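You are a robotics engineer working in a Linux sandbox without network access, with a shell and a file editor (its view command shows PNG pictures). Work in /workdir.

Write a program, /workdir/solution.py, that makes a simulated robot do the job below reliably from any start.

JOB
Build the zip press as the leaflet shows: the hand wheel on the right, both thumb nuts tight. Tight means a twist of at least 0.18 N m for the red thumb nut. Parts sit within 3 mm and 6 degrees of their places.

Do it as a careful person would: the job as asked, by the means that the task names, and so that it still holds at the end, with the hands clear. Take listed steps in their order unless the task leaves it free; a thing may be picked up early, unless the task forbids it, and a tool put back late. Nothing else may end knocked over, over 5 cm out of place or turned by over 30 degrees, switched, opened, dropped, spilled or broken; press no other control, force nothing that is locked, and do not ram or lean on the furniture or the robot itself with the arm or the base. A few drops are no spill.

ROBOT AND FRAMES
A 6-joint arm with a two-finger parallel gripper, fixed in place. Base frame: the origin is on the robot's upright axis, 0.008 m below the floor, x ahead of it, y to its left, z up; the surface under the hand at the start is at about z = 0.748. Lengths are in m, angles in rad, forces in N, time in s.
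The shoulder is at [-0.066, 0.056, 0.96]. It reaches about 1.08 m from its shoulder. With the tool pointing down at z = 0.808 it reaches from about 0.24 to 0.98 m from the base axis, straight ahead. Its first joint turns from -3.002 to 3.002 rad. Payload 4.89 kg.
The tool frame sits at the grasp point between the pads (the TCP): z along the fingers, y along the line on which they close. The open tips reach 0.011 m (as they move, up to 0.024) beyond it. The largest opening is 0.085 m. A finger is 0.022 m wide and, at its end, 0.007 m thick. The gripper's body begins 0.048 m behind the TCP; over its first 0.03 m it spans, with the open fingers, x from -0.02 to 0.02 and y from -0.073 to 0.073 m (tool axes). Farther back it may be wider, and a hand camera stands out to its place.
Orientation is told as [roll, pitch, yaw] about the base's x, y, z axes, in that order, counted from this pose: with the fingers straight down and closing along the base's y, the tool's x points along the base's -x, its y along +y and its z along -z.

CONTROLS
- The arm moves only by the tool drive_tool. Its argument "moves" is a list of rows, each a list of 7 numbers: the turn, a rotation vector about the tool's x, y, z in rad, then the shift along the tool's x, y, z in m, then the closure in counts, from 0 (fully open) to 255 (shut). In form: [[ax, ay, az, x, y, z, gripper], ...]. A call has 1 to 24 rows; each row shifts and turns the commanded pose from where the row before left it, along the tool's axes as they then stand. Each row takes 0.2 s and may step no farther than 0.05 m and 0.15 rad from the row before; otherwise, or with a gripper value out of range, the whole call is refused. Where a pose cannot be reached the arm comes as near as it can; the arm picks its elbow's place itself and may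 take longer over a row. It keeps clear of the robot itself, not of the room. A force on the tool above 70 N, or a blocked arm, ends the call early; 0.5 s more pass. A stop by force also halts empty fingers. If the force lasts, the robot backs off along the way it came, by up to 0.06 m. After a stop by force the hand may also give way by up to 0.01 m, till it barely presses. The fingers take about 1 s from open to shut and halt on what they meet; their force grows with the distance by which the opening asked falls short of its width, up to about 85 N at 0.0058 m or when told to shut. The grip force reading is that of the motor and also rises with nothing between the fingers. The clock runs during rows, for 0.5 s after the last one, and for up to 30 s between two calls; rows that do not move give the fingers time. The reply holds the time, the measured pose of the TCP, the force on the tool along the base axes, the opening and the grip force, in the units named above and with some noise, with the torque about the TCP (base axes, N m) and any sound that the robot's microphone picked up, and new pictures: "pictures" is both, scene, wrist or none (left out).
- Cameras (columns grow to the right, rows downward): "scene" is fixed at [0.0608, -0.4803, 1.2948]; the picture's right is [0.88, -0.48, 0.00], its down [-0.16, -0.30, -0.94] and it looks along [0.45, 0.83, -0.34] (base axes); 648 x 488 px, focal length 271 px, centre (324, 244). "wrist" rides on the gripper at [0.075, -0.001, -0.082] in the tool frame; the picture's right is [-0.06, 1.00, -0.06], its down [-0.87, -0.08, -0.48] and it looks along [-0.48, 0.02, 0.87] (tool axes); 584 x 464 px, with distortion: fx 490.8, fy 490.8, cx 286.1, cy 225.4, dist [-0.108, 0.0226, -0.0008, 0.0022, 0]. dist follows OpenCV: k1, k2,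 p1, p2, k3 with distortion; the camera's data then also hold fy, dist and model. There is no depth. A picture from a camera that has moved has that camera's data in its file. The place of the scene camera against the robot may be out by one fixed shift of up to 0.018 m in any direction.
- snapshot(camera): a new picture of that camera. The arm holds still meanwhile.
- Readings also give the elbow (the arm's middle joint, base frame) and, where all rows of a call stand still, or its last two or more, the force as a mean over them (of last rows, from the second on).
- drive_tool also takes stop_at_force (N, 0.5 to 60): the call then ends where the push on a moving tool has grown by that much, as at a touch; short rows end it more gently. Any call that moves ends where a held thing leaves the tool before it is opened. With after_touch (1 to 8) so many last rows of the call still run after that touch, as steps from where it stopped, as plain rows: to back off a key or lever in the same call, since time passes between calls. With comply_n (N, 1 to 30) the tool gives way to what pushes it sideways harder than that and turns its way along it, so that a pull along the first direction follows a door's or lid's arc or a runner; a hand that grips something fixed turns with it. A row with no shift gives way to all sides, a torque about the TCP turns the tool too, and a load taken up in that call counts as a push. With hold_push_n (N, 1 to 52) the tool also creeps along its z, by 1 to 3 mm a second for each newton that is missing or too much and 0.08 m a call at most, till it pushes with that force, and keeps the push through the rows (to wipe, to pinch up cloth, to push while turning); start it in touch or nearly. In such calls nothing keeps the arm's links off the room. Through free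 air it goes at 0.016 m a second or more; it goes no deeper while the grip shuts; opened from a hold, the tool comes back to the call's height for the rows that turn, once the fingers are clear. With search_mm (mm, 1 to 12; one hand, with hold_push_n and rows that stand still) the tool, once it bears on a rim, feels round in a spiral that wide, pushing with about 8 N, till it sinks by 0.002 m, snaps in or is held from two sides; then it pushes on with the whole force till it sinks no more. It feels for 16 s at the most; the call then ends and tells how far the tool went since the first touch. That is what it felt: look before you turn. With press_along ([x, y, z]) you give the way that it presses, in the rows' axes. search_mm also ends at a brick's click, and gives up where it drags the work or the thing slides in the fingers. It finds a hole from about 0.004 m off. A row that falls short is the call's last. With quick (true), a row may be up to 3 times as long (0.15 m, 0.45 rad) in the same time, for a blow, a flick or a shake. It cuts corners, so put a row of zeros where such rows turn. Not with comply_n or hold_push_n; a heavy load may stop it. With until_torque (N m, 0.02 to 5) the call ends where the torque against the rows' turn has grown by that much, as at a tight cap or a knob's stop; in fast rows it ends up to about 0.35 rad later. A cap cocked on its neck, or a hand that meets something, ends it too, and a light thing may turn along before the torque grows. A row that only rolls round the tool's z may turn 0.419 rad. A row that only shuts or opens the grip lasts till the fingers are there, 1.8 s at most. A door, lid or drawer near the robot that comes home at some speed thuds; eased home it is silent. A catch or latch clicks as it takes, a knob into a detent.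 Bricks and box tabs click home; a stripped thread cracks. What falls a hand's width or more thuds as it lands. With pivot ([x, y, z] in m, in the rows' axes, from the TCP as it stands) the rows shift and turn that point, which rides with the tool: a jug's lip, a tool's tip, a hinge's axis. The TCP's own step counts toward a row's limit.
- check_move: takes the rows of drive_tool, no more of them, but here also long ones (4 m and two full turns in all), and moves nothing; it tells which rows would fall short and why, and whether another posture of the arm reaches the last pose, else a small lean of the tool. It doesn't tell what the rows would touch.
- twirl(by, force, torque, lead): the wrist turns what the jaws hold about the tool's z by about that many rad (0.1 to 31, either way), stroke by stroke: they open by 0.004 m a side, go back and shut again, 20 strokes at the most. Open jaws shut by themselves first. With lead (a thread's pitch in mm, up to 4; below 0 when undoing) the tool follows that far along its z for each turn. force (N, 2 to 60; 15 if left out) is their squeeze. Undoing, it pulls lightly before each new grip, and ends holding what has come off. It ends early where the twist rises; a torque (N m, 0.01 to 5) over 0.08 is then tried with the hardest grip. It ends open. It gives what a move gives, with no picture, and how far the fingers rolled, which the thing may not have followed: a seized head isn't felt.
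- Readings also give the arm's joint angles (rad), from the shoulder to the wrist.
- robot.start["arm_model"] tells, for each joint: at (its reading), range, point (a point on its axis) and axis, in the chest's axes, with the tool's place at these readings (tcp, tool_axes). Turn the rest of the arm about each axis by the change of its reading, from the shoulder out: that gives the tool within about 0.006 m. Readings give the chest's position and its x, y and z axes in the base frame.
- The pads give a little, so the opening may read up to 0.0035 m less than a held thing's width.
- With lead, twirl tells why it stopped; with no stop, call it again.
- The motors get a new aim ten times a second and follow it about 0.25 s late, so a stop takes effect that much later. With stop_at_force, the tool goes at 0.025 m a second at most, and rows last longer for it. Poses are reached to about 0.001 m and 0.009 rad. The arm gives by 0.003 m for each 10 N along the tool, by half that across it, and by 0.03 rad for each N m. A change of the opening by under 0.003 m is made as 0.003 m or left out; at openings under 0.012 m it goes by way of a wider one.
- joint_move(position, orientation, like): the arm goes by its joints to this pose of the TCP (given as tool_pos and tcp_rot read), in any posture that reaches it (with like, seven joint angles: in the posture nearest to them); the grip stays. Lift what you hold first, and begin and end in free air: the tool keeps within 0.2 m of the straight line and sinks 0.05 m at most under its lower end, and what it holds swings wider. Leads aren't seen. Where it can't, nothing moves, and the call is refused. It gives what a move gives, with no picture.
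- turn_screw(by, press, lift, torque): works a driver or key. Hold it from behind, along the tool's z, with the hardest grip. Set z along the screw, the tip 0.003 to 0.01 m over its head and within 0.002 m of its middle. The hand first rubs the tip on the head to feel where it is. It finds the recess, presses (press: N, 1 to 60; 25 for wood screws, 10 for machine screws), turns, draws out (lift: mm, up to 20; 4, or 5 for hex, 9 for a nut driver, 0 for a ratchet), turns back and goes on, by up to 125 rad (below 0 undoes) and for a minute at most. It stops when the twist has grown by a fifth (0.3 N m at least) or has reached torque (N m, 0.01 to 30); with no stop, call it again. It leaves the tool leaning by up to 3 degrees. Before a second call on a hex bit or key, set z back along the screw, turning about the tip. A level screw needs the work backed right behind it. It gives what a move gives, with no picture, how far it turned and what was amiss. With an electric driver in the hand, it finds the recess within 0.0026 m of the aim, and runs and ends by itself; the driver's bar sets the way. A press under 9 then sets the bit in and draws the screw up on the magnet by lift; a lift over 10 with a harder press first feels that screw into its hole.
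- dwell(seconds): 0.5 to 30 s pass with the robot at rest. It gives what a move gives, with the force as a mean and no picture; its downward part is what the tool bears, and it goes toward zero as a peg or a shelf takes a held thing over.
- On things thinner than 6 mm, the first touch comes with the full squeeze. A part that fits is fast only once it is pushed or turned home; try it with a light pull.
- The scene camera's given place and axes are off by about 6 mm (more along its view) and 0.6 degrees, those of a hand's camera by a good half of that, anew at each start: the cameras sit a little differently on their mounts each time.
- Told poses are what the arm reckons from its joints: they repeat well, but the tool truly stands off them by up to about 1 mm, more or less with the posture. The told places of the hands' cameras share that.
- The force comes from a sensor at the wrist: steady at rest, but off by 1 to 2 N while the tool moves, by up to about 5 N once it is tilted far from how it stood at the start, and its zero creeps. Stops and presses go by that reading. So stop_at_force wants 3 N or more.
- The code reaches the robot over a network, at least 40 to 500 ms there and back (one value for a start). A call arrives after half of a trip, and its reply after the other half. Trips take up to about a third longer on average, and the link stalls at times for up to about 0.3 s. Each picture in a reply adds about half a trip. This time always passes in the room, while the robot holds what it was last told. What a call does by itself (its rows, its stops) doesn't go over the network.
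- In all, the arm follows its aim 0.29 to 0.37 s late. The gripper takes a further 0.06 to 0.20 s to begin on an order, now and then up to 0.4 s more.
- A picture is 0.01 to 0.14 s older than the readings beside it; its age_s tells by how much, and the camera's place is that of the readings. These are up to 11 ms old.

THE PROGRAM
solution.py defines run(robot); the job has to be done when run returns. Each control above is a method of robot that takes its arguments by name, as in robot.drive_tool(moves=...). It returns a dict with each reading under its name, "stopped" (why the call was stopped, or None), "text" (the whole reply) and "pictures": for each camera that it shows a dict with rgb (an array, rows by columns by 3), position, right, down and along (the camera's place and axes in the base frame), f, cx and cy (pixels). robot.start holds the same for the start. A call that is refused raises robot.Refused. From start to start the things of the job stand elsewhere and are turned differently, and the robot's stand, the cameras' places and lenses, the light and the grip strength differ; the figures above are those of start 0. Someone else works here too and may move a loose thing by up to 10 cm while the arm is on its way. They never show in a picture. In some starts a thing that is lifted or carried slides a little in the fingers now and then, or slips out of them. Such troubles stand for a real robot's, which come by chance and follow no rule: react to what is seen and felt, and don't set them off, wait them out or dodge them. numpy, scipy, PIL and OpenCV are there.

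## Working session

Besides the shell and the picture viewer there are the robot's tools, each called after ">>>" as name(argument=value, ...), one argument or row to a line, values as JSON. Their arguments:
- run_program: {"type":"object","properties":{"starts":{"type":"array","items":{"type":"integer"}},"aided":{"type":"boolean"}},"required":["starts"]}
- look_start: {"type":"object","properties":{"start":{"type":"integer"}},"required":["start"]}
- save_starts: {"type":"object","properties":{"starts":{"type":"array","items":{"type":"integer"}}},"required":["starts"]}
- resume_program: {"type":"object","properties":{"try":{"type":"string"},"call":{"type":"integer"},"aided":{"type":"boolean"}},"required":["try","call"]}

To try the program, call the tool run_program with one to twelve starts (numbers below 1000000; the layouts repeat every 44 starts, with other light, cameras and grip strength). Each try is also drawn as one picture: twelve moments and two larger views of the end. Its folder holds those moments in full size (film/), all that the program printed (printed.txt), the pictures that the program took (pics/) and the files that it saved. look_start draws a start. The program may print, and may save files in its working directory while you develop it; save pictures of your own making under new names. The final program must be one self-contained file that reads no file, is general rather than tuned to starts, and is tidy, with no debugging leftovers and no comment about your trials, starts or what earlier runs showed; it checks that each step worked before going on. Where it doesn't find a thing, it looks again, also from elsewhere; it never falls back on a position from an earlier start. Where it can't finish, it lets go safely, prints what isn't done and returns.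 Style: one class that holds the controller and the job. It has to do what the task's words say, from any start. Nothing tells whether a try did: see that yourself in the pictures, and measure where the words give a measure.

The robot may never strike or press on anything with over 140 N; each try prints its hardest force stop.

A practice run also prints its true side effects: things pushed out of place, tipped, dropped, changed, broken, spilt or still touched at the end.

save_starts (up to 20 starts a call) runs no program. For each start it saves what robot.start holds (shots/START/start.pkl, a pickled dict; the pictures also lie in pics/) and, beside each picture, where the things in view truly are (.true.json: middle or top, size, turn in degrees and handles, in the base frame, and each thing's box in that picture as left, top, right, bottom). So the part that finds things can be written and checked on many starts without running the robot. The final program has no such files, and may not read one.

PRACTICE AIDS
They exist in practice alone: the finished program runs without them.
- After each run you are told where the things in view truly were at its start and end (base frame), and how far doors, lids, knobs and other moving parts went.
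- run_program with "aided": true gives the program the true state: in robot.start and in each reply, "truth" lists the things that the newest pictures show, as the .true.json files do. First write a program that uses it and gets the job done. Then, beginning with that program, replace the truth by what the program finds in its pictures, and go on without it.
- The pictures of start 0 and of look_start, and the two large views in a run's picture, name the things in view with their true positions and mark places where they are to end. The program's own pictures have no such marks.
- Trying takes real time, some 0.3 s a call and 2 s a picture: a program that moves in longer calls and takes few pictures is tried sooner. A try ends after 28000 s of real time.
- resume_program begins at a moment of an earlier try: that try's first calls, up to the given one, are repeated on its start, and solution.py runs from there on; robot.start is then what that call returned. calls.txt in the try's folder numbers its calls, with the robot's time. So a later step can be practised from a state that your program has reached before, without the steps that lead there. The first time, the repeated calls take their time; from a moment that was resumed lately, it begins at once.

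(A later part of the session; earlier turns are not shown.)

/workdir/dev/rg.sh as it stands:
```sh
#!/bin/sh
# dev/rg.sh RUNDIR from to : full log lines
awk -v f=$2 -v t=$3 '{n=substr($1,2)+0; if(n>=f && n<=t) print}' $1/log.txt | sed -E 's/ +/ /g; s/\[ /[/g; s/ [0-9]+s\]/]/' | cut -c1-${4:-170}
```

```bash
cd /workdir && cat src/b_shapes.py src/c_vision.py src/d_detect.py src/e_arm.py
```

```text
# ---------------------------------------------------------------- nominal shapes, in mm; their true size is measured

PLATE_TOP, POST_TOP, STUD_TOP, PIN_TOP = 12, 84, 98, 30
POST_X, POST_Y, PIN_Y = 60, 17.4, -44
BLOCK_HEIGHT, AXLE_IN_BLOCK, AXLE_ON_REST = 30, 24, 31
BRIDGE_UNDER, BRIDGE_TOP, NUT_HEIGHT = 11.5, 19.5, 16
SHELF_DECK, SHELF_TOP, RAIL_X = 37.1, 42.1, 43.15
FRAME_AREA = 18000


def frame_solids():
    """The press frame: its origin lies on the table under the rollers' middle, x to the right, y to the back."""
    solids = [np.vstack([box((-85, 85), (-75, 35), (1, 11)), box((-84, 84), (-74, 34), (0, PLATE_TOP))])]
    for side in SIDES:
        solids += [box((85 * side, 107 * side), (-67, -43), (0, 4)),
                   lathe([(4.8, 4), (4.8, 7)], (97 * side, -55), 16),
                   lathe([(2.6, PLATE_TOP), (2.6, 27), (1.4, PIN_TOP)], (28 * side, PIN_Y), 16),
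                   lathe([(3, POST_TOP), (3, 95.5), (1.8, STUD_TOP)], (POST_X * side, -POST_Y * side), 16)]
        for row in SIDES:
            post = np.vstack([box((-7, 7), (-7, 7), (PLATE_TOP, 82)), box((-5.5, 5.5), (-5.5, 5.5), [POST_TOP])])
            solids.append(post + [POST_X * side, POST_Y * row, 0])
    return solids


def block_solids():
    solids = [box((-10.4, 10.4), (-10, 10), (0, 19))]
    for row in SIDES:
        solids.append(np.vstack([box((-10.4, 10.4), (5.4 * row, 10 * row), (19, 28)),
                                 box((-10.4, 10.4), (6.6 * row, 10 * row), [BLOCK_HEIGHT])]))
        solids += [box((7.4 * side, 10.4 * side), (10 * row, 14.5 * row), (0, BLOCK_HEIGHT)) for side in SIDES]
    return solids


def roller_solids(wheel):
    solids = [spindle([(13.2, -48.4), (14.7, -46.9), (14.7, 46.9), (13.2, 48.4)]),
              spindle([(4.3, -74), (5, -73.3)] + ([(5, 88)] if wheel else [(5, 73.3), (4.3, 74)]), 16)]
    return solids + [spindle([(20, 88), (22, 90), (22, 100), (20, 102)])] * wheel


def rest_solids():
    solids = [box((-75, 75), (-25, 25), (0, 6))]
    for side in SIDES:
        solids.append(box((54 * side, 66 * side), (-14.5, 14.5), (6, 26)))
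        solids += [box((54 * side, 66 * side), (6 * row, 14.5 * row), (26, 34)) for row in SIDES]
    return solids


def bridge_solids():
    """The holes are drawn as very flat discs."""
    solids = [box((-75, 75), (-25, 25), (BRIDGE_UNDER, BRIDGE_TOP))]
    for side in SIDES:
        solids += [lathe([(3.7, 19), (3.7, BRIDGE_TOP + 0.15)], (POST_X * side, -POST_Y * side), 16),
                   box((54 * side, 66 * side), (-9, 9), (0, BRIDGE_UNDER))]
    return solids


def nut_solids():
    return [lathe([(13, 6), (13, 15), (12.2, NUT_HEIGHT)]), lathe([(7.5, 0), (7.5, 6)], sides=16),
            lathe([(3.2, 15), (3.2, NUT_HEIGHT + 0.15)], sides=16)]


def shelf_solids():
    solids = [box((-45, 45), (-25, 25), (34.7, SHELF_DECK))]
    for side in SIDES:
        solids += [box((41.3 * side, 45 * side), (-25, 25), (SHELF_DECK, SHELF_TOP)),
                   box((20 * side, 36 * side), (-19.5, 19.5), (0, 34.7))]
    return solids


def leaflet_solids():
    """The folded card, with the origin in the middle of its front foot."""
    return [np.vstack([box((-210, 210), (0, 150), [0]), box((-210, 210), [153], [265])])]


def tumbler_solids():
    return [lathe([(31, 0), (39.5, 92)])]


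# ---------------------------------------------------------------- the hand

def closure_for(opening):
    return float(np.clip(round(255 * (1 - opening / FULL_OPENING)), 0, 255))


def tip_reach(width):
    """How far the fingertips reach beyond the TCP at this opening."""
    return np.sqrt(0.0575 ** 2 - (width / 2 - 0.0057) ** 2) - 0.033


def fingers_at(width):
    return finger_shape(round(width / MM))


@lru_cache
def finger_shape(width):
    """Pads, finger bodies, linkages and palm in the tool frame, for an opening in mm."""
    half, tip = width / 2, tip_reach(width * MM) / MM
    parts = [box((-11, 11), (half, half + 7), (tip - 38, tip)),
             np.vstack([box((-7.5, 7.5), (half + 5, half + 10), [tip - 6]),
                        box((-7.5, 7.5), (half + 5, half + 12.5), (tip - 10, tip - 40))]),
             np.vstack([box((-13.5, 13.5), (half + 7, half + 16), [tip - 37]),
                        box((-13.5, 13.5), (half + 7, half + 32), (tip - 44, tip - 56)),
                        box((-13.5, 13.5), (42, 70 - (42.5 - half) * 0.25), (-62, -90))]),
             np.vstack([box((-19.5, 19.5), (half + 1, half + 14), (tip - 38.5, tip - 50)),
                        box((-19.5, 19.5), (7, 20), [-80])])]
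    palm = box((-20, 20), (-20, 20), (-48, -78))
    return make_shape([palm] + [part * [1, side, 1] for part in parts for side in SIDES], 4)


def bite(shape, hold, width):
    """The smaller of the areas on which the two pads bear on a held shape."""
    areas = []
    for side in SIDES:
        pad = box(np.arange(-10, 11, 2), [side * (width / 2 / MM - 0.7)], tip_reach(width) / MM - np.arange(0.5, 38))
        areas.append(np.sum(distance(shape, apply(inv(hold), pad * MM)) < 0) * 2 * MM ** 2)
    return min(areas)


@lru_cache
def hand_shape():
    """The wrist, the camera on its stalk and the housing opposite it, in the tool frame."""
    return make_shape([lathe([(34, -72), (42, -85), (42, -185)], sides=12), lathe([(55, -185), (55, -300)], sides=12),
                       box((62, 102), (-17, 17), (-74, -114)), box((35, 70), (-8, 8), (-90, -110)),
                       box((-60, -35), (-19, 19), (-82, -135))], 12)


# ---------------------------------------------------------------- cameras

def told_camera(picture):
    left, _, right = np.linalg.svd(np.c_[picture['right'], picture['down'], picture['along']])
    return pose(picture['position'], left @ right)


def make_view(picture):
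    """A picture made ready for measuring. In hsv, its commonest colour, the table's, is a grey of brightness 1."""
    image = cv2.GaussianBlur(np.asarray(picture['rgb'], np.float32), (0, 0), 0.7)
    inside = np.pad(np.ones(np.subtract(image.shape[:2], 10), np.uint8), 5)
    lens = np.array([[picture['f'], 0, picture['cx']], [0, picture.get('fy', picture['f']), picture['cy']], [0, 0, 1]])
    colours = image[:image.shape[0] * 2 // 3:4, ::4].reshape(-1, 3)
    pale = colours.min(1) / (colours.max(1) + 1)
    grey = np.median(colours[pale >= min(0.62, np.quantile(pale, 0.8))], axis=0) + 1
    return Record(image=image, hsv=cv2.cvtColor(image / grey, cv2.COLOR_RGB2HSV), lens=lens,
                  dist=np.array(picture.get('dist', np.zeros(5)), float), told=told_camera(picture),
                  camera=told_camera(picture), inside=inside, clear=inside,
                  grain=max(0.5, float(np.median(norm(np.diff(image[::4], axis=1))))))


def project(view, points):
    """Pixels of points that are given in the camera's frame."""
    depth = np.maximum(points[..., 2], 1e-3)
    x, y = points[..., 0] / depth, points[..., 1] / depth
    k1, k2, p1, p2, k3 = view.dist
    r2 = np.minimum(x * x + y * y, 1.5)
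    radial = 1 + r2 * (k1 + r2 * (k2 + r2 * k3))
    a, b = np.clip(x, -1.2, 1.2), np.clip(y, -1.2, 1.2)
    u = x * radial + 2 * p1 * a * b + p2 * (r2 + 2 * a * a)
    v = y * radial + 2 * p2 * a * b + p1 * (r2 + 2 * b * b)
    return np.stack([view.lens[0, 0] * u + view.lens[0, 2], view.lens[1, 1] * v + view.lens[1, 2]], -1)


def pixels(view, points):
    return project(view, apply(inv(view.camera), points))


def sample(image, spots, mode=cv2.INTER_LINEAR):
    spots = np.asarray(spots, np.float32)
    grid = spots.reshape(spots.shape[0], -1, 2)
    return cv2.remap(image, grid, None, mode).reshape(spots.shape[:-1] + image.shape[2:])


def shadowed(shape, points, eye):
    """Which points the shape hides from the eye (all in the shape's frame)."""
    ways = eye - points
    starts = points + unit(ways) * 0.3 * MM
    hidden = np.zeros(len(points), bool)
    for planes in shape.planes:
        height = starts @ planes[:, :3].T + planes[:, 3] + 0.02 * MM
        slope = ways @ planes[:, :3].T
        slope[np.abs(slope) < 1e-12] = 1e-12
        cross = -height / slope
        hidden |= np.where(slope < 0, cross, 0).max(1).clip(0) < np.where(slope > 0, cross, 1).min(1).clip(max=1)
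    return hidden


def in_sight(eye, points, others):
    """Which points none of the others, (shape, pose) pairs, hides from the eye."""
    free = np.ones(len(points), bool)
    for shape, place in others:
        free[free] = ~shadowed(shape, apply(inv(place), points[free]), apply(inv(place), eye))
    return free


def in_view(view, points, others=()):
    free = in_sight(view.camera[:3, 3], points, others)
    if free.any():
        free &= sample(view.clear, pixels(view, points), cv2.INTER_NEAREST) > 0
    return free


def outline(view, solids, place):
    """The pixels that solids cover."""
    mask = np.zeros(view.clear.shape, np.uint8)
    to_camera = inv(view.camera) @ place
    for solid in solids:
        spots = project(view, apply(to_camera, solid)).clip(-4000, 4000)
        cv2.fillConvexPoly(mask, cv2.convexHull(np.round(spots * 16).astype(np.int32)), 1, shift=4)
    return mask


# ---------------------------------------------------------------- fitting a shape's edges to pictures

def edges_facing(shape, eye):
    """Indices of the edge points that an eye sees, and for all points whether they lie on the silhouette."""
    ways = eye - shape.points
    front1, front2 = (ways * shape.n1).sum(1) > 0, (ways * shape.n2).sum(1) > 0
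    index = np.flatnonzero((front1 != front2) | (front1 & shape.sharp))
    return index[~shadowed(shape, shape.points[index], eye)], front1 != front2


def visible_edges(view, shape, place, others=()):
    index, rim = edges_facing(shape, apply(inv(place), view.camera[:3, 3]))
    index = index[in_view(view, apply(place, shape.points[index]), others)]
    return index, rim[index]


def edge_offsets(view, spots, normals, reach):
    """For each spot, the offset along its normal of the likeliest edge in the picture, and that edge's contrast."""
    ticks = np.arange(-reach - 1.5, reach + 1.6, 0.5)
    line = spots[:, None] + ticks[None, :, None] * normals[:, None]
    aside = (normals[:, ::-1] * [1, -1])[:, None]
    colour = sum(sample(view.image, line + k * aside) for k in (-1.2, 0, 1.2)) / 3
    slope = norm(colour[:, 2:] - colour[:, :-2])
    before, here, after = slope[:, :-2], slope[:, 1:-1], slope[:, 2:]
    ticks = ticks[2:-2]
    merit = np.sqrt(here) * ((here >= before) & (here > after)) * np.exp(-(ticks / reach) ** 2)
    best = (np.arange(len(spots)), merit.argmax(1))
    bend = np.minimum(before[best] - 2 * here[best] + after[best], -1e-9)
    offset = ticks[best[1]] + np.clip(0.25 * (before[best] - after[best]) / bend, -0.25, 0.25)
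    return offset, here[best] * (merit[best] > 0) / view.grain


def edge_terms(view, shape, place, seen, reach):
    """Residuals (px), weights and their derivatives by the shape's pose and scale and by the camera's pose."""
    index, rim = seen
    to_camera = inv(view.camera) @ place
    own = shape.points[index]
    points = apply(to_camera, own)
    spots = project(view, points)
    slopes = np.stack([project(view, points + 1e-6 * axis) - spots for axis in (X, Y, Z)], -1) * 1e6
    tangents = np.einsum('nij,nj->ni', slopes, shape.along[index] @ to_camera[:3, :3].T)
    normals = unit(tangents[:, ::-1] * [1, -1])
    offset, contrast = edge_offsets(view, spots, normals, reach)
    pull = np.einsum('ni,nij->nj', normals, slopes)
    own_pull = pull @ to_camera[:3, :3]
    length = np.minimum(norm(tangents) / norm(pull), 1) * np.where(rim, 1, 0.5)
    found = np.clip((contrast - 2) / 4, 0, 1)
    return Record(offset=offset, length=length, found=found,
                  weight=length * found / (1 + (offset / (0.35 * reach)) ** 2) ** 2,
                  by_pose=np.c_[own_pull, np.cross(own, own_pull), (own_pull * own).sum(1)],
                  by_camera=-np.c_[pull, np.cross(points, pull)])


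def agreement(terms):
    """The share of a shape's visible edges that the pictures show where they should be."""
    total = sum(t.length.sum() for t in terms)
    return sum((t.length * t.found * np.exp(-t.offset ** 2)).sum() for t in terms) / max(total, 10)


def evidence(terms):
    """Like agreement, but it favours the pose that accounts for more of what the pictures show."""
    return (agreement(terms) - 0.4) * sum(t.length.sum() for t in terms)


def measure(views, shape, place, reach, others=()):
    seen = [(view, visible_edges(view, shape, place, others)) for view in views]
    return [edge_terms(view, shape, place, edges, reach) for view, edges in seen if len(edges[0]) > 3]


def fit(views, shape, place, spread, reaches, others=(), axes=np.eye(3)):
    """Moves a shape till its edges lie on those in the views; gives its pose and how well they agree.

    spread tells how far it may be off along and about the given axes; reaches, how far to look (px) in each round.
    """
    total, stiffness = np.zeros(6), np.diag(1 / np.maximum(spread, 1e-7) ** 2)
    for reach in reaches:
        seen = [(view, visible_edges(view, shape, place, others)) for view in views]
        for _ in range(2):
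            basis = np.kron(np.eye(2), place[:3, :3].T @ axes)
            normal, side = stiffness.copy(), -stiffness @ total
            for view, edges in seen:
                if len(edges[0]) > 3:
                    terms = edge_terms(view, shape, place, edges, reach)
                    slopes = terms.by_pose[:, :6] @ basis
                    normal += slopes.T @ (slopes * terms.weight[:, None])
                    side += slopes.T @ (terms.weight * terms.offset)
            step = np.linalg.solve(normal, side)
            total, place = total + step, place @ nudge(basis @ step)
    return place, agreement(measure(views, shape, place, 2, others))


# ---------------------------------------------------------------- finding things: outline and colour, seen from above

def coloured(view, colour):
    """The pixels within ranges of hue (degrees), saturation and brightness."""
    (h0, h1), (s0, s1), (v0, v1) = colour
    h, s, v = view.hsv.transpose(2, 0, 1)
    return (((h - h0) % 360 <= h1 - h0) & (s >= s0) & (s <= s1) & (v >= v0) & (v <= v1)).astype(np.uint8)


def level_grid(place, xs, ys, cell):
    """Points, a cell apart, on a level rectangle in the axes of a pose."""
    x, y = np.meshgrid(np.arange(*xs, cell), np.arange(*ys, cell))
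    return Record(points=apply(place, np.dstack([x, y, 0 * x])), axes=place[:3, :3], cell=cell)


def from_above(views, points, colour):
    """What the views show, on average, at a grid's points: the edges' direction (two layers) and a colour."""
    total, count = np.zeros((3, *points.shape[:2]), np.float32), np.zeros(points.shape[:2], np.float32)
    for view in views:
        spots = pixels(view, points)
        valid = cv2.erode(sample(view.clear, spots, cv2.INTER_NEAREST), np.ones((3, 3), np.uint8))
        image = np.log(sample(view.image, spots) + 20)
        gx, gy = cv2.Sobel(image, -1, 1, 0), cv2.Sobel(image, -1, 0, 1)
        strength = (gx * gx + gy * gy).sum(-1) + 0.1
        total += valid * np.array([(gx * gx - gy * gy).sum(-1) / strength, 2 * (gx * gy).sum(-1) / strength,
                                   sample(coloured(view, colour), spots, cv2.INTER_NEAREST)])
        count += valid
    return total / np.maximum(count, 1)


def top_outline(shape, stance):
    """The height at which a shape shows the most level edges from above, and the indices of their points."""
    index = edges_facing(shape, apply(inv(stance), 100 * Z))[0]
    index = index[np.abs(shape.along[index] @ stance[2, :3]) < 0.5]
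    heights = apply(stance, shape.points[index])[:, 2]
    together = np.abs(heights - heights[:, None]) < 6 * MM
    chosen = together[np.argmax(together.sum(1) - heights)]
    return heights[chosen].mean(), index[chosen]


def stencil(shape, tinted, index, place, cell):
    """The layers that from_above would give for a shape alone, each scaled to a sum of one."""
    half = int(norm(apply(place, np.vstack([shape.points[index], *tinted]))[:, :2]).max() / cell) + 3
    layers = np.zeros((3, 2 * half + 1, 2 * half + 1), np.float32)
    columns, rows = np.round(apply(place, shape.points[index])[:, :2] / cell + half).astype(int).T
    across = 2 * heading(place[:3, :3] @ shape.along[index].T) + np.pi
    np.add.at(layers[0], (rows, columns), np.cos(across) / len(index))
    np.add.at(layers[1], (rows, columns), np.sin(across) / len(index))
    for solid in tinted:
        corners = np.round(apply(place, solid)[:, :2] / cell + half).astype(np.int32)
        cv2.fillConvexPoly(layers[2], cv2.convexHull(corners), 1)
    layers[2] /= layers[2].sum()
    return layers


def headings(kind, shape, stance):
    """The turns about the upright that are worth telling apart."""
    step = min(6 * MM / norm(shape.points - shape.points.mean(0)).max(), 15 * DEG)
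    span = kind.span / (kind.turns if abs(stance[2, 2]) > 0.99 else 1)
    count = max(1, round(span / step))
    return (np.arange(count) - count // 2) * span / count


def candidates(views, kind, shape, stances, grid):
    """Yields the poses in which a shape might lie at a spot of a grid: the likeliest spot for each stance in turn."""
    maps, best_maps, poses, groups = [], [], [], []
    for stance in stances:
        height, index = top_outline(shape, stance)
        layers = [cv2.GaussianBlur(layer, (0, 0), 1.5 * MM / grid.cell)
                  for layer in from_above(views, grid.points + Z * height, kind.colour)]
        middle, first = apply(stance, shape.points[index]).mean(0) * [1, 1, 0], len(poses)
        for angle in headings(kind, shape, stance):
            poses.append(turned(Z * angle) @ pose(-middle) @ stance)
            patterns = stencil(shape, shape.solids[kind.tinted], index, poses[-1], grid.cell)
            a, b, colour = (cv2.filter2D(layer, -1, pattern, borderType=cv2.BORDER_CONSTANT)
                            for layer, pattern in zip(layers, patterns))
            maps.append(((a + b + 0.1) * colour).ravel())
        best_maps.append(np.max(maps[first:], axis=0))
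        groups += np.array_split(np.arange(first, len(poses)), min(4, len(poses) - first))
    maps, points = np.array(maps), grid.points.reshape(-1, 3)
    while best_maps := [best for best in best_maps if best.max() > 0.18]:
        for best in sorted(best_maps, key=lambda best: -best.max()):
            away = norm(points - points[best.argmax()])
            near = np.flatnonzero(away < 8 * MM)
            merit = maps[:, near].max(1)
            chosen = sorted((group[merit[group].argmax()] for group in groups), key=lambda k: -merit[k])
            yield [pose(points[near[maps[k, near].argmax()]], grid.axes) @ poses[k] for k in chosen]
            best[away < 20 * MM] = 0


def inner_points(solids, place):
    """A few points well inside each solid."""
    return apply(place, np.vstack([0.7 * solid[::len(solid) // 16 * 2 + 1] + 0.3 * solid.mean(0)
                                   for solid in solids]))


def best_views(views, points, others, count):
    """The views that show points best."""
    merits = np.array([in_view(view, points, others).mean() ** 2 / norm(view.camera[:3, 3] - points[0])
                       for view in views])
    return [views[k] for k in np.argsort(-merits)[:count] if merits[k] > 0]


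def colour_share(views, colour, points, others):
    """Of the points that the views show, the share that has a colour; one if they show none."""
    hits = [sample(coloured(view, colour), pixels(view, points), cv2.INTER_NEAREST)[in_view(view, points, others)]
            for view in views]
    return (sum(map(np.sum, hits)) + 0.1) / (sum(map(len, hits)) + 0.1)


def coloured_areas(views, grid, colour, narrowest):
    """The grid points of each connected area of a colour, without what is narrower than so many metres."""
    mask = (from_above(views, grid.points, colour)[2] > 0.7).astype(np.uint8)
    size = round(narrowest / grid.cell / 2) * 2 + 1
    count, labels = cv2.connectedComponents(cv2.morphologyEx(mask, cv2.MORPH_OPEN, np.ones((size, size), np.uint8)))
    return [grid.points[labels == k] for k in range(1, count)]


# ---------------------------------------------------------------- the arm's kinematics (elbow up, wrist down)

def read_arm(start):
    """Link lengths and joint ranges from the robot's own model."""
    model = start['arm_model']
    points, axes = np.array(model['point']), np.array(model['axis'])
    across = np.eye(3) - np.outer(axes[1], axes[1])
    return Record(base=start['chest position'] + points[0], upper=norm(across @ (points[3] - points[1])),
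                  fore=norm(across @ (points[4] - points[3])), offset=(points[6] - points[0]) @ axes[1],
                  wrist=abs((points[6] - points[5]) @ axes[5]), hand=(model['tcp'] - points[5]) @ axes[6],
                  limits=np.delete(model['range'], 2, axis=0))


def arm_at(arm, joints):
    """The tool's pose at these joint angles, and points along the forearm and the wrist."""
    q1, q2, q3, q4, q5, q6 = joints
    out, wrist = flat(q1), rot(Z * q1) @ rot(Y * (q2 + q3 - q4))
    axes = wrist @ rot(X * (np.pi / 2 - q5)) @ DOWN @ rot(Z * q6)
    elbow = arm.base + arm.upper * (out * np.sin(q2) + Z * np.cos(q2))
    first = elbow + arm.fore * (out * np.sin(q2 + q3) + Z * np.cos(q2 + q3))
    second = first + arm.offset * wrist[:, 1]
    return (pose(second + arm.wrist * wrist[:, 0] + arm.hand * axes[:, 2], axes),
            np.vstack([np.linspace(elbow, first, 9), np.linspace(first, second, 4)]))


def joints_for(arm, tool, spare=1.0):
    """The joint angles for a tool pose, or None unless it is reached with some room to spare."""
    centre = tool[:3, 3] - arm.hand * tool[:3, 2] - arm.base
    if norm(centre[:2]) < 0.2 + 0.08 * spare:
        return None
    q1 = heading(centre) - np.arcsin(arm.offset / norm(centre[:2]))
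    out, aside = flat(q1), flat(q1 + np.pi / 2)
    link = unit(np.cross(tool[:3, 2], aside))
    far, high = (centre - arm.wrist * link) @ out, (centre - arm.wrist * link)[2]
    span = np.hypot(far, high)
    if not 0.17 + 0.05 * spare < span < arm.upper + arm.fore - 0.005 * spare:
        return None
    q3 = np.arccos((span ** 2 - arm.upper ** 2 - arm.fore ** 2) / (2 * arm.upper * arm.fore))
    q2 = np.arctan2(far, high) - np.arctan2(arm.fore * np.sin(q3), arm.upper + arm.fore * np.cos(q3))
    joints = np.array([q1, q2, q3, q2 + q3 + np.arctan2(link[2], link @ out), np.arccos(tool[:3, 2] @ aside),
                       np.arctan2(link @ tool[:3, 1], -link @ tool[:3, 0])])
    inside = np.all((joints > arm.limits[:, 0] + 0.1 * spare) & (joints < arm.limits[:, 1] - 0.1 * spare))
    clear_of_body = q2 > 0.2 * abs(q1) - 0.47 + 0.05 * spare
    return joints if inside and clear_of_body and np.sin(joints[4]) > 0.4 * spare else None
```

```bash
cd /workdir && ls runs | tail -14; cat dev/lg.sh; for d in runs/033*; do echo == $d; dev/lg.sh $d | grep -v -- "-> F" | cut -c1-200; done
```

```text
031_start116
032_start113
033_start117
033_start118
033_start119
033_start120
033_start121
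033_start122
033_start123
033_start124
033_start125
033_start126
033_start127
033_start128
#!/bin/sh
# dev/lg.sh RUNDIR [from_call] [n]
grep -E "DROP|SEEK|EXAMINED|PICK|TROUBLE" $1/log.txt | awk -v f=${2:-0} '{n=substr($1,2)+0; if(n>=f) print}' | sed -E 's/ +/ /g; s/\[ /[/g; s/-> final.*/-> F/; s/TROUBLE the/T/' | grep -v "isn't in the fingers" | cut -c1-150 | head -${3:-40}
== runs/033_start117
== runs/033_start118
[196 p61 579s] T fingers didn't get a proper hold of the thumb nut
[205 p65 597s] EXAMINED nut [-307.1 87.4 -0. ] yaw45 tip0
== runs/033_start119
[100 p38 219s] EXAMINED block [-337.9 192.5 0. ] yaw102 tip0
[141 p50 318s] EXAMINED block [54.4 1. 44. ] yaw-179 tip2
[141 p50 318s] T bearing block isn't seen in its place
[150 p54 352s] EXAMINED block [54.4 1. 45.1] yaw-180 tip3
[171 p61 412s] EXAMINED block [55.1 0.5 54.5] yaw180 tip1
[171 p61 412s] T bearing block isn't seen in its place
[180 p65 442s] EXAMINED block [55.7 -0.1 38.5] yaw0 tip1
[201 p72 496s] EXAMINED block [54.4 1.7 51.2] yaw-180 tip4
[201 p72 496s] T bearing block isn't seen in its place
[210 p76 551s] EXAMINED block [54.1 0.4 39. ] yaw0 tip4
== runs/033_start120
[42 p21 116s] T bearing block is no longer where it was
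[51 p25 136s] EXAMINED block [39. 203.5 0. ] yaw112 tip0
[237 p74 990s] EXAMINED shelf [354.7 56.5 0. ] yaw47 tip0
[276 p82 1092s] T feed shelf doesn't go down into its place
== runs/033_start121
== runs/033_start122
[75 p30 180s] PICK bridge [154.6 43.9 0. ] yaw53 tip0 tilt0 w46/58 cost1.0 -> PARK [245. 10. -0.] yaw41 tip0
[164 p56 385s] EXAMINED orange [0.7 0.6 61.2] yaw180 tip0
[183 p62 447s] PICK nut [-290.8 194.6 0. ] yaw44 tip0 tilt20 w24/36 cost3.8 -> PARK [-105. -165. -0.] yaw41 tip0
[223 p71 687s] PICK nut [-339.4 217.7 0. ] yaw43 tip0 tilt28 w24/36 cost4.6 -> PARK [-105. -165. -0.] yaw41 tip0
== runs/033_start123
[66 p27 141s] SEEK block
[79 p33 171s] EXAMINED block [43.8 88.7 9.8] yaw-92 tip90
[135 p49 309s] PICK block [43.8 88.6 9.8] yaw-92 tip90 tilt35 w27/39 cost5.6 -> PARK [-140. -165. 0.] yaw39 tip0
[254 p81 838s] EXAMINED shelf [17.6 -135.7 -0. ] yaw24 tip0
== runs/033_start124
[191 p60 594s] PICK nut [-94.2 201.4 -0. ] yaw45 tip0 tilt20 w25/37 cost3.5 -> PARK [-210. -25. 0.] yaw47 tip0
== runs/033_start125
[211 p68 751s] EXAMINED shelf [34.2 186.4 0.5] yaw-176 tip0
== runs/033_start126
[136 p47 346s] SEEK orange
[149 p53 389s] EXAMINED orange [-283.7 -18.2 29.4] yaw134 tip10
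[157 p57 415s] EXAMINED orange [-283.6 -18.2 29.3] yaw-46 tip10
== runs/033_start127
[189 p61 541s] PICK nut [-221.4 315.6 0. ] yaw37 tip0 tilt28 w24/36 cost4.6 -> PARK [-245. -25. 0.] yaw40 tip0
== runs/033_start128
[213 p65 606s] PICK nut [-222.7 216.5 -0. ] yaw47 tip0 tilt20 w25/37 cost3.7 -> PARK [-210. -95. -0.] yaw52 tip0
```

```bash
cd /workdir && dev/rg.sh runs/033_start119 118 245 190; grep survey runs/033_start119/log.txt
```

```text
[119 p43] match block 0.91 v1 g16 [-404.4 7.2 0. ] yaw1 tip0
[119 p43] match nut 0.82 v1 g1 [-371. 39.2 0. ] yaw1 tip0 moved [0.2 -0.3 0. ]
[119 p43] PICK block [-404.4 7.2 0. ] yaw1 tip0 tilt0 w19/31 cost0.1 -> final [55.6 0. 38.9] yaw0 tip0
[121 p44] match block 0.87 v1 g1 [-404.6 7.1 -0. ] yaw1 tip0 moved [-0.2 -0.1 -0. ]
[122 p44] drive12 [6] [-404.8 8.2 38.4] F[-0.2 -0.3 0.1] w31.2 g0 
[123 p44] drive1 [] [-404.8 8.2 38.5] F[-0.1 -0.4 0.2] w19.2 g38 
[124 p45] hold 0.69 w-0.1 at [0.8 -0.4 38.5] d[-0.3 -0.4 0. ] [0.1 0. 0.1]
[125 p45] drive2 [20] [-404.5 8. 46.7] F[0.5 -0.9 -0.8] w19.2 g38 
[128 p46] hold 0.67 w-0.1 at [-5.7 -0.3 47.2] d[-6.5 0. 8.7] [0. -0. -0.2]
[130 p46] drive4 [12] [55.3 -5.7 126.6] F[0. -0.3 -0. ] w19.2 g35 
[131 p46] drive16 [12] [55.3 -5.6 85.5] F[0.3 -0.6 0.4] w19.2 g35 ['stopped in row 16']
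[131 p46] lowered [-0.1 0. -0.6]
[132 p46] drive1 [] [55.4 -5.7 85.5] F[0.2 -0.8 0.3] w27.6 g0 
[135 p47] match block 0.70 v1 g1 [55.1 0.1 41.5] yaw0 tip0 moved [-0.5 0.1 2.6]
[135 p47] EXAMINE block [55.6 0. 38.9] yaw0 tip0
[141 p50] match bridge 0.92 v3 g1 [194.7 94.5 -0. ] yaw33 tip0 moved [-0.2 0.3 -0. ]
[141 p50] match rest 0.42 v3 g1 [194.4 -116.3 -0. ] yaw-2 tip0 moved [1.2 -1.5 -0. ]
[141 p50] match rest 0.40 v3 g4 [194.2 -116.4 -0. ] yaw-2 tip0
[141 p50] match rest 0.36 v3 g4 [204.2 -117.1 -0. ] yaw-1 tip0
[141 p50] match block 0.71 v3 g4 [54.4 1. 44. ] yaw-179 tip2
[141 p50] EXAMINED block [54.4 1. 44. ] yaw-179 tip2
[141 p50] TROUBLE the bearing block isn't seen in its place
[142 p50] drive1 [20] [14.1 20.9 217.6] F[-0.5 -0.3 -1.5] w85.2 g0 
[142 p50] STEP upper right bearing block
[144 p51] match block 0.74 v1 g1 [54.5 0.7 44. ] yaw-179 tip2 moved [0.1 -0.3 0. ]
[144 p51] EXAMINE block [54.5 0.7 44. ] yaw-179 tip2
[150 p54] match bridge 0.92 v3 g1 [194.7 94.4 -0. ] yaw33 tip0 moved [-0.2 0.2 -0. ]
[150 p54] match rest 0.42 v3 g1 [194.4 -116.5 -0. ] yaw-2 tip0 moved [1.2 -1.6 -0. ]
[150 p54] match rest 0.41 v3 g4 [194.3 -116.5 -0. ] yaw-2 tip0
[150 p54] match rest 0.39 v3 g4 [204.2 -117.1 -0. ] yaw-1 tip0
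[150 p54] match block 0.69 v3 g4 [54.4 1. 45.1] yaw-180 tip3
[150 p54] EXAMINED block [54.4 1. 45.1] yaw-180 tip3
[150 p54] PICK block [54.4 1. 45.1] yaw-180 tip3 tilt1 w19/31 cost2.3 -> final [55.6 0. 38.9] yaw0 tip0
[152 p55] match block 0.42 v1 g1 [55. 1.3 45.1] yaw-180 tip3 moved [0.5 0.4 -0. ]
[153 p55] drive12 [6] [56.4 0.2 83.1] F[0.2 -0.4 0.1] w31.5 g0 
[154 p55] drive1 [] [56.1 0.2 83.2] F[0. -0.6 -0.1] w19.2 g42 
[155 p56] hold 0.52 w-0.1 at [4.6 0.2 39.2] d[5.8 0.2 1.1] [0.8 0. -0.4]
[156 p56] drive2 [20] [56.1 0.3 91.3] F[0. -0.1 0.1] w19.2 g42 
[158 p57] hold 0.62 w-0.1 at [-0.8 -0.7 45.4] d[-5.4 -0.9 6.2] [0.3 1.1 0.2]
[159 p57] drive1 [] [56.1 -0.5 143.6] F[-0. -0.4 -0.1] w19.2 g42 
[160 p57] drive4 [12] [56. -0.6 126. ] F[0.4 -0.2 0.3] w19.2 g42 
[161 p57] drive16 [12] [56.2 0.8 83.4] F[-3.7 -0.4 10.5] w19.2 g42 
[161 p57] lowered [0.1 0.9 -0.9]
[162 p57] drive1 [] [56.2 0.6 83.5] F[-0. -0.5 0.5] w27.6 g0 
[165 p58] match block 0.55 v1 g1 [55.5 0.2 45.7] yaw-0 tip0 moved [-0.1 0.2 6.7]
[165 p58] EXAMINE block [55.6 0. 38.9] yaw0 tip0
[171 p61] match bridge 0.94 v3 g1 [194.7 94.5 -0. ] yaw33 tip0 moved [-0.2 0.3 -0. ]
[171 p61] match rest 0.37 v3 g1 [194.2 -116.4 -0. ] yaw-2 tip0 moved [1. -1.5 -0. ]
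[171 p61] match rest 0.38 v3 g4 [204.1 -117.2 -0. ] yaw-1 tip0
[171 p61] match block 0.69 v3 g4 [55.1 0.5 54.5] yaw180 tip1
[171 p61] EXAMINED block [55.1 0.5 54.5] yaw180 tip1
[171 p61] TROUBLE the bearing block isn't seen in its place
[172 p61] drive1 [20] [15. 21.6 217.1] F[-0.2 -0.7 -1.1] w85.2 g0 
[172 p61] STEP upper right bearing block
[174 p62] match block 0.46 v1 g1 [55.6 1.2 54.5] yaw178 tip1 moved [0.4 0.7 -0. ]
[174 p62] EXAMINE block [55.6 1.2 54.5] yaw178 tip1
[180 p65] match bridge 0.89 v3 g1 [194.8 94.2 -0. ] yaw32 tip0 moved [-0.1 -0. -0. ]
[180 p65] match rest 0.53 v3 g1 [193.8 -116.4 0. ] yaw-2 tip0 moved [0.6 -1.5 0. ]
[180 p65] match block 0.72 v3 g4 [55.7 -0.1 38.5] yaw0 tip1
[180 p65] EXAMINED block [55.7 -0.1 38.5] yaw0 tip1
[180 p65] PICK block [55.7 -0.1 38.5] yaw0 tip1 tilt0 w19/31 cost1.6 -> final [55.6 0. 38.9] yaw0 tip0
[182 p66] match block 0.74 v1 g1 [55.6 -0.1 38.5] yaw-0 tip1 moved [-0.1 -0. 0. ]
[183 p66] drive12 [6] [56.9 0.3 76.4] F[0.2 -0.5 -0. ] w32.1 g0 
[184 p66] drive1 [] [56.1 0. 76.6] F[0.4 -1. 0.1] w19.2 g37 
[185 p67] hold 0.56 w-0.1 at [0.2 -0.3 38.1] d[0. -0.3 -0. ] [0.2 -0. -0.2]
[186 p67] drive2 [20] [56.1 0.1 84.5] F[0. -0.3 -1. ] w19.2 g37 
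[188 p68] hold 0.62 w-0.1 at [0.1 -0.4 38.1] d[-0.1 -0.2 0. ] [0.2 0. 0.3]
[189 p68] drive1 [] [56. 0.5 136.7] F[0.5 -0.5 0.3] w19.2 g38 
[190 p68] drive4 [12] [56.3 0.7 118.8] F[0.6 -0.6 0.2] w19.2 g38 
[191 p68] drive16 [12] [55.9 0.4 76.7] F[0.3 -1.6 8.3] w19.2 g37 
[191 p68] lowered [0.5 0.2 -0.3]
[192 p68] drive1 [] [56. 0.5 76.8] F[0.3 -0.9 -0.2] w27.6 g0 
[195 p69] match block 0.68 v1 g1 [55.7 0.4 40.5] yaw-0 tip0 moved [0.1 0.4 1.6]
[195 p69] EXAMINE block [55.6 0. 38.9] yaw0 tip0
[201 p72] match bridge 0.93 v3 g1 [194.9 94.4 -0. ] yaw32 tip0 moved [-0. 0.2 -0. ]
[201 p72] match rest 0.39 v3 g1 [194.5 -116.5 -0. ] yaw-2 tip0 moved [1.3 -1.6 -0. ]
[201 p72] match rest 0.31 v3 g4 [189.1 -116.4 -0. ] yaw-2 tip0
[201 p72] match rest 0.39 v3 g4 [204.3 -117.1 -0. ] yaw-1 tip0
[201 p72] match block 0.63 v3 g4 [54.4 1.7 51.2] yaw-180 tip4
[201 p72] EXAMINED block [54.4 1.7 51.2] yaw-180 tip4
[201 p72] TROUBLE the bearing block isn't seen in its place
[202 p72] drive1 [20] [14. 21. 217.4] F[-0. -0.9 -1.4] w85.2 g0 
[202 p72] STEP upper right bearing block
[204 p73] match block 0.62 v1 g1 [54.5 1.5 51.2] yaw-180 tip4 moved [0. -0.2 0. ]
[204 p73] EXAMINE block [54.5 1.5 51.2] yaw-180 tip4
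[210 p76] match bridge 0.92 v3 g1 [194.7 94.2 -0. ] yaw32 tip0 moved [-0.1 0. -0. ]
[210 p76] match rest 0.46 v3 g1 [194.2 -116.6 -0. ] yaw-2 tip0 moved [1. -1.8 0. ]
[210 p76] match rest 0.45 v3 g4 [194.2 -116.8 -0. ] yaw-2 tip0
[210 p76] match rest 0.33 v3 g4 [204.6 -117.7 -0. ] yaw-1 tip0
[210 p76] match block 0.65 v3 g4 [54.1 0.4 39. ] yaw0 tip4
[210 p76] EXAMINED block [54.1 0.4 39. ] yaw0 tip4
[210 p76] PICK block [54.1 0.4 39. ] yaw0 tip4 tilt1 w19/31 cost4.0 -> final [55.6 0. 38.9] yaw0 tip0
[212 p77] match block 0.60 v1 g1 [54.2 0.1 39. ] yaw0 tip4 moved [0.1 -0.3 -0. ]
[213 p77] drive11 [6] [54. -0.2 77.2] F[-0.2 -0.7 -0. ] w31.5 g0 
[214 p77] drive1 [] [54.6 -0.1 77.4] F[2.4 -2.4 -0.1] w19.5 g41 
[215 p78] hold 0.64 w0.2 at [-0.4 -0. 38.5] d[-0.2 -0. 0. ] [-0.6 -0. 0.4]
[216 p78] drive2 [20] [54.6 0. 83.8] F[3. -1.8 -2.1] w19.2 g42 
[218 p79] hold 0.67 w-0.1 at [-0.4 -0. 38.5] d[-0.1 0. 0. ] [-0.3 0. 0.2]
[219 p79] drive1 [] [54.2 -0.2 136.6] F[0. -0.3 0.2] w19.2 g42 
[220 p79] drive4 [12] [54. -0.1 118.6] F[0.3 -0.6 0.1] w19.2 g42 
[221 p79] drive16 [12] [55.3 0.2 77.2] F[-1.4 -3.1 11.8] w19.2 g41 
[221 p79] lowered [0.4 0.3 -0.2]
[222 p79] drive1 [] [55.3 -0.1 77.3] F[-0. -0.9 0.4] w27.6 g0 
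[225 p80] match block 0.76 v1 g1 [55.8 -0.2 38.9] yaw0 tip0 moved [0.2 -0.2 0. ]
[225 p80] STEP rubber roller
[227 p81] match orange 0.83 v1 g8 [-231.1 -0.6 28.7] yaw-28 tip0
[227 p81] match nut 0.83 v1 g1 [-371.2 39.6 0. ] yaw1 tip0 moved [0.1 0. -0. ]
[227 p81] PICK orange [-231.1 -0.6 28.7] yaw-28 tip0 tilt0 w27/39 cost0.3 -> final [0. 0. 61.2] yaw0 tip0
[229 p82] match orange 0.85 v1 g1 [-231.1 -0.4 28.7] yaw-28 tip0 moved [0. 0.2 -0. ]
[230 p82] drive11 [6] [-234. 0.5 43.1] F[-0.5 -0.8 0.4] w39.6 g0 
[231 p82] drive1 [] [-234. 0.4 43.3] F[0. -1.3 -0. ] w26.4 g36 
[232 p83] hold 0.88 w-0.8 at [3.1 -0.2 14.6] d[0.1 -0.2 0. ] [-0. -0. -0.1]
[233 p83] drive2 [20] [-234.2 0.4 51.9] F[0.2 -1.5 -2. ] w26.4 g36 
[235 p84] hold 0.88 w-0.8 at [3.1 -0.3 14.6] d[0. -0.1 0. ] [-0.1 -0. 0. ]
[236 p84] drive1 [] [3.4 -0.9 131. ] F[-0.7 -0.6 -1.3] w26.4 g36 
[237 p84] drive9 [12] [3.4 -0.3 89.7] F[-0.3 -0.7 -1.2] w26.4 g36 
[238 p84] drive6 [12] [3.6 0.2 75.7] F[-1.2 -3. 9.1] w26.4 g36 
[238 p84] lowered [0.5 -0. -0. ]
[239 p84] drive1 [] [3.7 0.3 75.8] F[0. -0.8 0.2] w35.7 g0 
[242 p85] match orange 0.78 v1 g1 [0.4 -0.3 60.9] yaw0 tip0 moved [0.4 -0.3 -0.2]
[242 p85] STEP bridge plate
[244 p86] match bridge 0.93 v1 g16 [194.3 94.3 -0. ] yaw32 tip0
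[244 p86] PICK bridge [194.3 94.3 -0. ] yaw32 tip0 tilt0 w46/58 cost0.2 -> final [-0. 0. 67.2] yaw0 tip0
[37 p19 63s] survey scale 0.9266 frame [600.9 248.6 744.1] yaw -51.4 mount [ 0.1 -0.5 -0.5] missing []
```

```bash
cd /workdir && dev/rg.sh runs/033_start120 228 330 190; grep survey runs/033_start120/log.txt; ls runs/033_start119/pics | head -130 | tail -40 | tr '\n' ' '
```

```text
[229 p70] drive1 [] [361.4 50.4 177.2] F[0.3 0.3 -0.5] w85.3 g0 
[230 p71] match shelf 0.48 v1 g16 [355.9 57.2 -0. ] yaw47 tip0
[230 p71] match shelf 0.30 v1 g16 [354.1 57.9 -0. ] yaw51 tip0
[230 p71] match shelf 0.75 v1 g1 [354.9 56.1 0. ] yaw47 tip0 moved [0.2 -0.5 0. ]
[230 p71] EXAMINE shelf [354.9 56.1 0. ] yaw47 tip0
[232 p71] drive1 [] [312. 67.7 190.7] F[0.5 0.7 -0.4] w85.3 g0 
[237 p74] match rest 0.59 v3 g1 [273.2 -61.8 0. ] yaw24 tip0 moved [0.2 0.4 0. ]
[237 p74] match shelf 0.73 v3 g16 [354.7 56.5 0. ] yaw47 tip0
[237 p74] EXAMINED shelf [354.7 56.5 0. ] yaw47 tip0
[237 p74] PICK shelf [354.7 56.5 0. ] yaw47 tip0 tilt0 w4/16 cost0.2 -> final [0. -41.6 11.4] yaw0 tip0
[239 p75] match shelf 0.70 v1 g1 [355. 56.5 0. ] yaw47 tip0 moved [0.3 -0. 0. ]
[240 p75] drive12 [6] [333.8 20.1 60.7] F[0.8 0.3 0.1] w15.5 g0 
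[241 p75] drive1 [] [333.7 20.1 60.6] F[0.6 0.2 0.2] w3.5 g68 
[242 p76] hold 0.61 w-0.0 at [-9.1 -40.5 59.4] d[0.2 0.3 -1.2] [-0.1 -0. -0.1]
[243 p76] drive2 [20] [333.3 19.8 68.5] F[1. 0.7 -1.3] w3.5 g67 
[247 p77] hold 0.60 w-0.0 at [-8.8 -40. 59.4] d[0.4 0.6 0. ] [-0.7 -0. -0. ]
[248 p77] drive1 [] [-41.9 -69.5 103.3] F[0.5 0.7 -1.4] w3.5 g68 
[249 p77] drive7 [6] [-41.2 -50.7 92.6] F[0.8 0.6 -1.2] w3.5 g68 
[250 p77] drive18 [6] [-41. -51. 72.2] F[0.4 -0.3 -1.3] w3.5 g67 ['stopped in row 17']
[252 p78] hold 0.59 w-0.0 at [-8.7 -39.7 59.4] d[0. 0.2 0. ] [-0.3 0. -0.1]
[253 p78] drive1 [] [-41. -69.2 102.6] F[0.9 -0.2 -1.7] w3.5 g67 
[254 p78] drive7 [6] [-40.8 -50.1 92.5] F[-0.1 -0.7 -1.1] w3.5 g68 
[255 p78] drive18 [6] [-41.3 -50.9 72.1] F[0.3 0. -0.4] w3.5 g67 ['stopped in row 16']
[257 p79] hold 0.60 w-0.0 at [-8.6 -39.4 59.4] d[0.2 0.4 0. ] [-0.4 -0. 0. ]
[258 p79] drive1 [] [-39.3 -67.5 102.5] F[0.4 -0.3 -1.4] w3.5 g68 
[259 p79] drive7 [6] [-39.7 -48.4 91.7] F[0.5 0.2 -1.1] w3.5 g67 
[260 p79] drive18 [6] [-39.8 -48.6 89.8] F[0.3 0.8 -0.6] w3.5 g67 ['stopped in row 5']
[262 p80] hold 0.61 w-0.0 at [-8.5 -39.3 59.4] d[0. 0.1 0. ] [-0.2 0. -0.1]
[263 p80] drive1 [] [-42. -70. 103.] F[0.1 0.7 -1. ] w3.5 g68 
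[264 p80] drive7 [6] [-41.8 -51.2 91.8] F[0.5 -0.3 -2. ] w3.5 g67 
[265 p80] drive18 [6] [-42.2 -50.9 72.1] F[0.4 0.3 -0.8] w3.5 g68 ['stopped in row 17']
[267 p81] hold 0.61 w-0.0 at [-8.5 -39. 59.4] d[0.1 0.2 0. ] [-0.3 -0. -0. ]
[268 p81] drive1 [] [-40.1 -70. 102.4] F[0.4 0.3 -1.8] w3.5 g67 
[269 p81] drive7 [6] [-39.4 -51.2 91.3] F[0.1 0.2 -1.5] w3.5 g67 
[270 p81] drive18 [6] [-39.5 -51.3 89.9] F[-0.1 0.8 -0.8] w3.5 g67 ['stopped in row 5']
[272 p82] hold 0.61 w-0.0 at [-8.4 -39. 59.4] d[0. 0. 0.] [-0.1 -0. -0. ]
[273 p82] drive1 [] [-41.8 -67.5 102.2] F[0.4 0. -2.1] w3.5 g68 
[274 p82] drive7 [6] [-42.1 -49.2 91.2] F[0.1 0.2 -1.6] w3.5 g68 
[275 p82] drive18 [6] [-42.4 -48.9 89.8] F[0.8 0.3 -0.2] w3.5 g67 ['stopped in row 5']
[276 p82] TROUBLE the feed shelf doesn't go down into its place
[277 p82] drive18 [20] [-41.9 -67.6 189.1] F[-0.1 -0.3 -2.1] w3.5 g67 
[279 p82] drive24 [5] [84. -236.3 60.7] F[0.6 0.9 -0.1] w3.5 g68 ['stopped in row 23']
[280 p82] drive1 [] [84.1 -236.3 60.7] F[0.5 0.5 -0.8] w16.0 g0 
[281 p82] STEP feed shelf
[283 p83] match shelf 0.71 v1 g16 [104.7 -198.9 0. ] yaw48 tip0
[283 p83] PICK shelf [104.7 -198.9 0. ] yaw48 tip0 tilt0 w4/16 cost0.2 -> final [0. -41.6 11.4] yaw0 tip0
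[285 p84] match shelf 0.65 v1 g1 [104.6 -198.9 0. ] yaw48 tip0 moved [-0.1 -0. 0. ]
[286 p84] drive12 [6] [138.7 -174.6 60.7] F[0.7 0.5 -0.9] w15.5 g0 
[287 p84] drive1 [] [138.7 -174.6 60.8] F[0.2 0.5 -0.5] w3.5 g68 
[288 p85] hold 0.55 w-0.0 at [-9.6 40.6 59.6] d[-0.3 -0.2 -1.1] [0. -0.6 0.2]
[289 p85] drive2 [20] [138.8 -174.6 68.8] F[0.6 0.5 -2. ] w3.5 g67 
[291 p86] hold 0.63 w-0.0 at [-9.5 40.3 59.6] d[0.2 -0.3 0. ] [0.6 -0. 0.2]
[292 p86] drive1 [] [40.6 -69.1 103.4] F[-0. 0.3 -0.3] w3.5 g68 
[293 p86] drive7 [6] [40.9 -49.8 92.5] F[-0.5 -0.3 -2.1] w3.5 g68 
[294 p86] drive18 [6] [40.7 -50.5 72.3] F[0.6 -0. -0.2] w3.5 g67 ['stopped in row 17']
[294 p86] lowered [-0.1 -0.3 1.5]
[295 p86] drive1 [] [40.7 -50.5 72.3] F[0.2 -0.1 -0.4] w12.0 g0 
[298 p87] match shelf 0.68 v1 g1 [0.2 -41.9 12.1] yaw0 tip0 moved [0.2 -0.3 0.8]
[299 p87] drive1 [20] [0.8 -40.2 160.9] F[0.5 0.4 -0.4] w85.3 g0 
[37 p19 79s] survey scale 0.9461 frame [533.3 441.9 732.4] yaw -48.8 mount [-0.2  0.6  2. ] missing []
148_wrist.json 148_wrist.png 151_wrist.json 151_wrist.png 156_wrist.json 156_wrist.png 164_wrist.json 164_wrist.png 167_wrist.json 167_wrist.png 169_wrist.json 169_wrist.png 171_wrist.json 171_wrist.png 175_wrist.json 175_wrist.png 177_wrist.json 177_wrist.png 180_wrist.json 180_wrist.png 182_wrist.json 182_wrist.png 185_wrist.json 185_wrist.png 188_wrist.json 188_wrist.png 191_wrist.json 191_wrist.png 199_wrist.json 199_wrist.png 201_wrist.json 201_wrist.png 203_wrist.json 203_wrist.png 205_wrist.json 205_wrist.png 209_wrist.json 209_wrist.png 211_wrist.json 211_wrist.png 
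```

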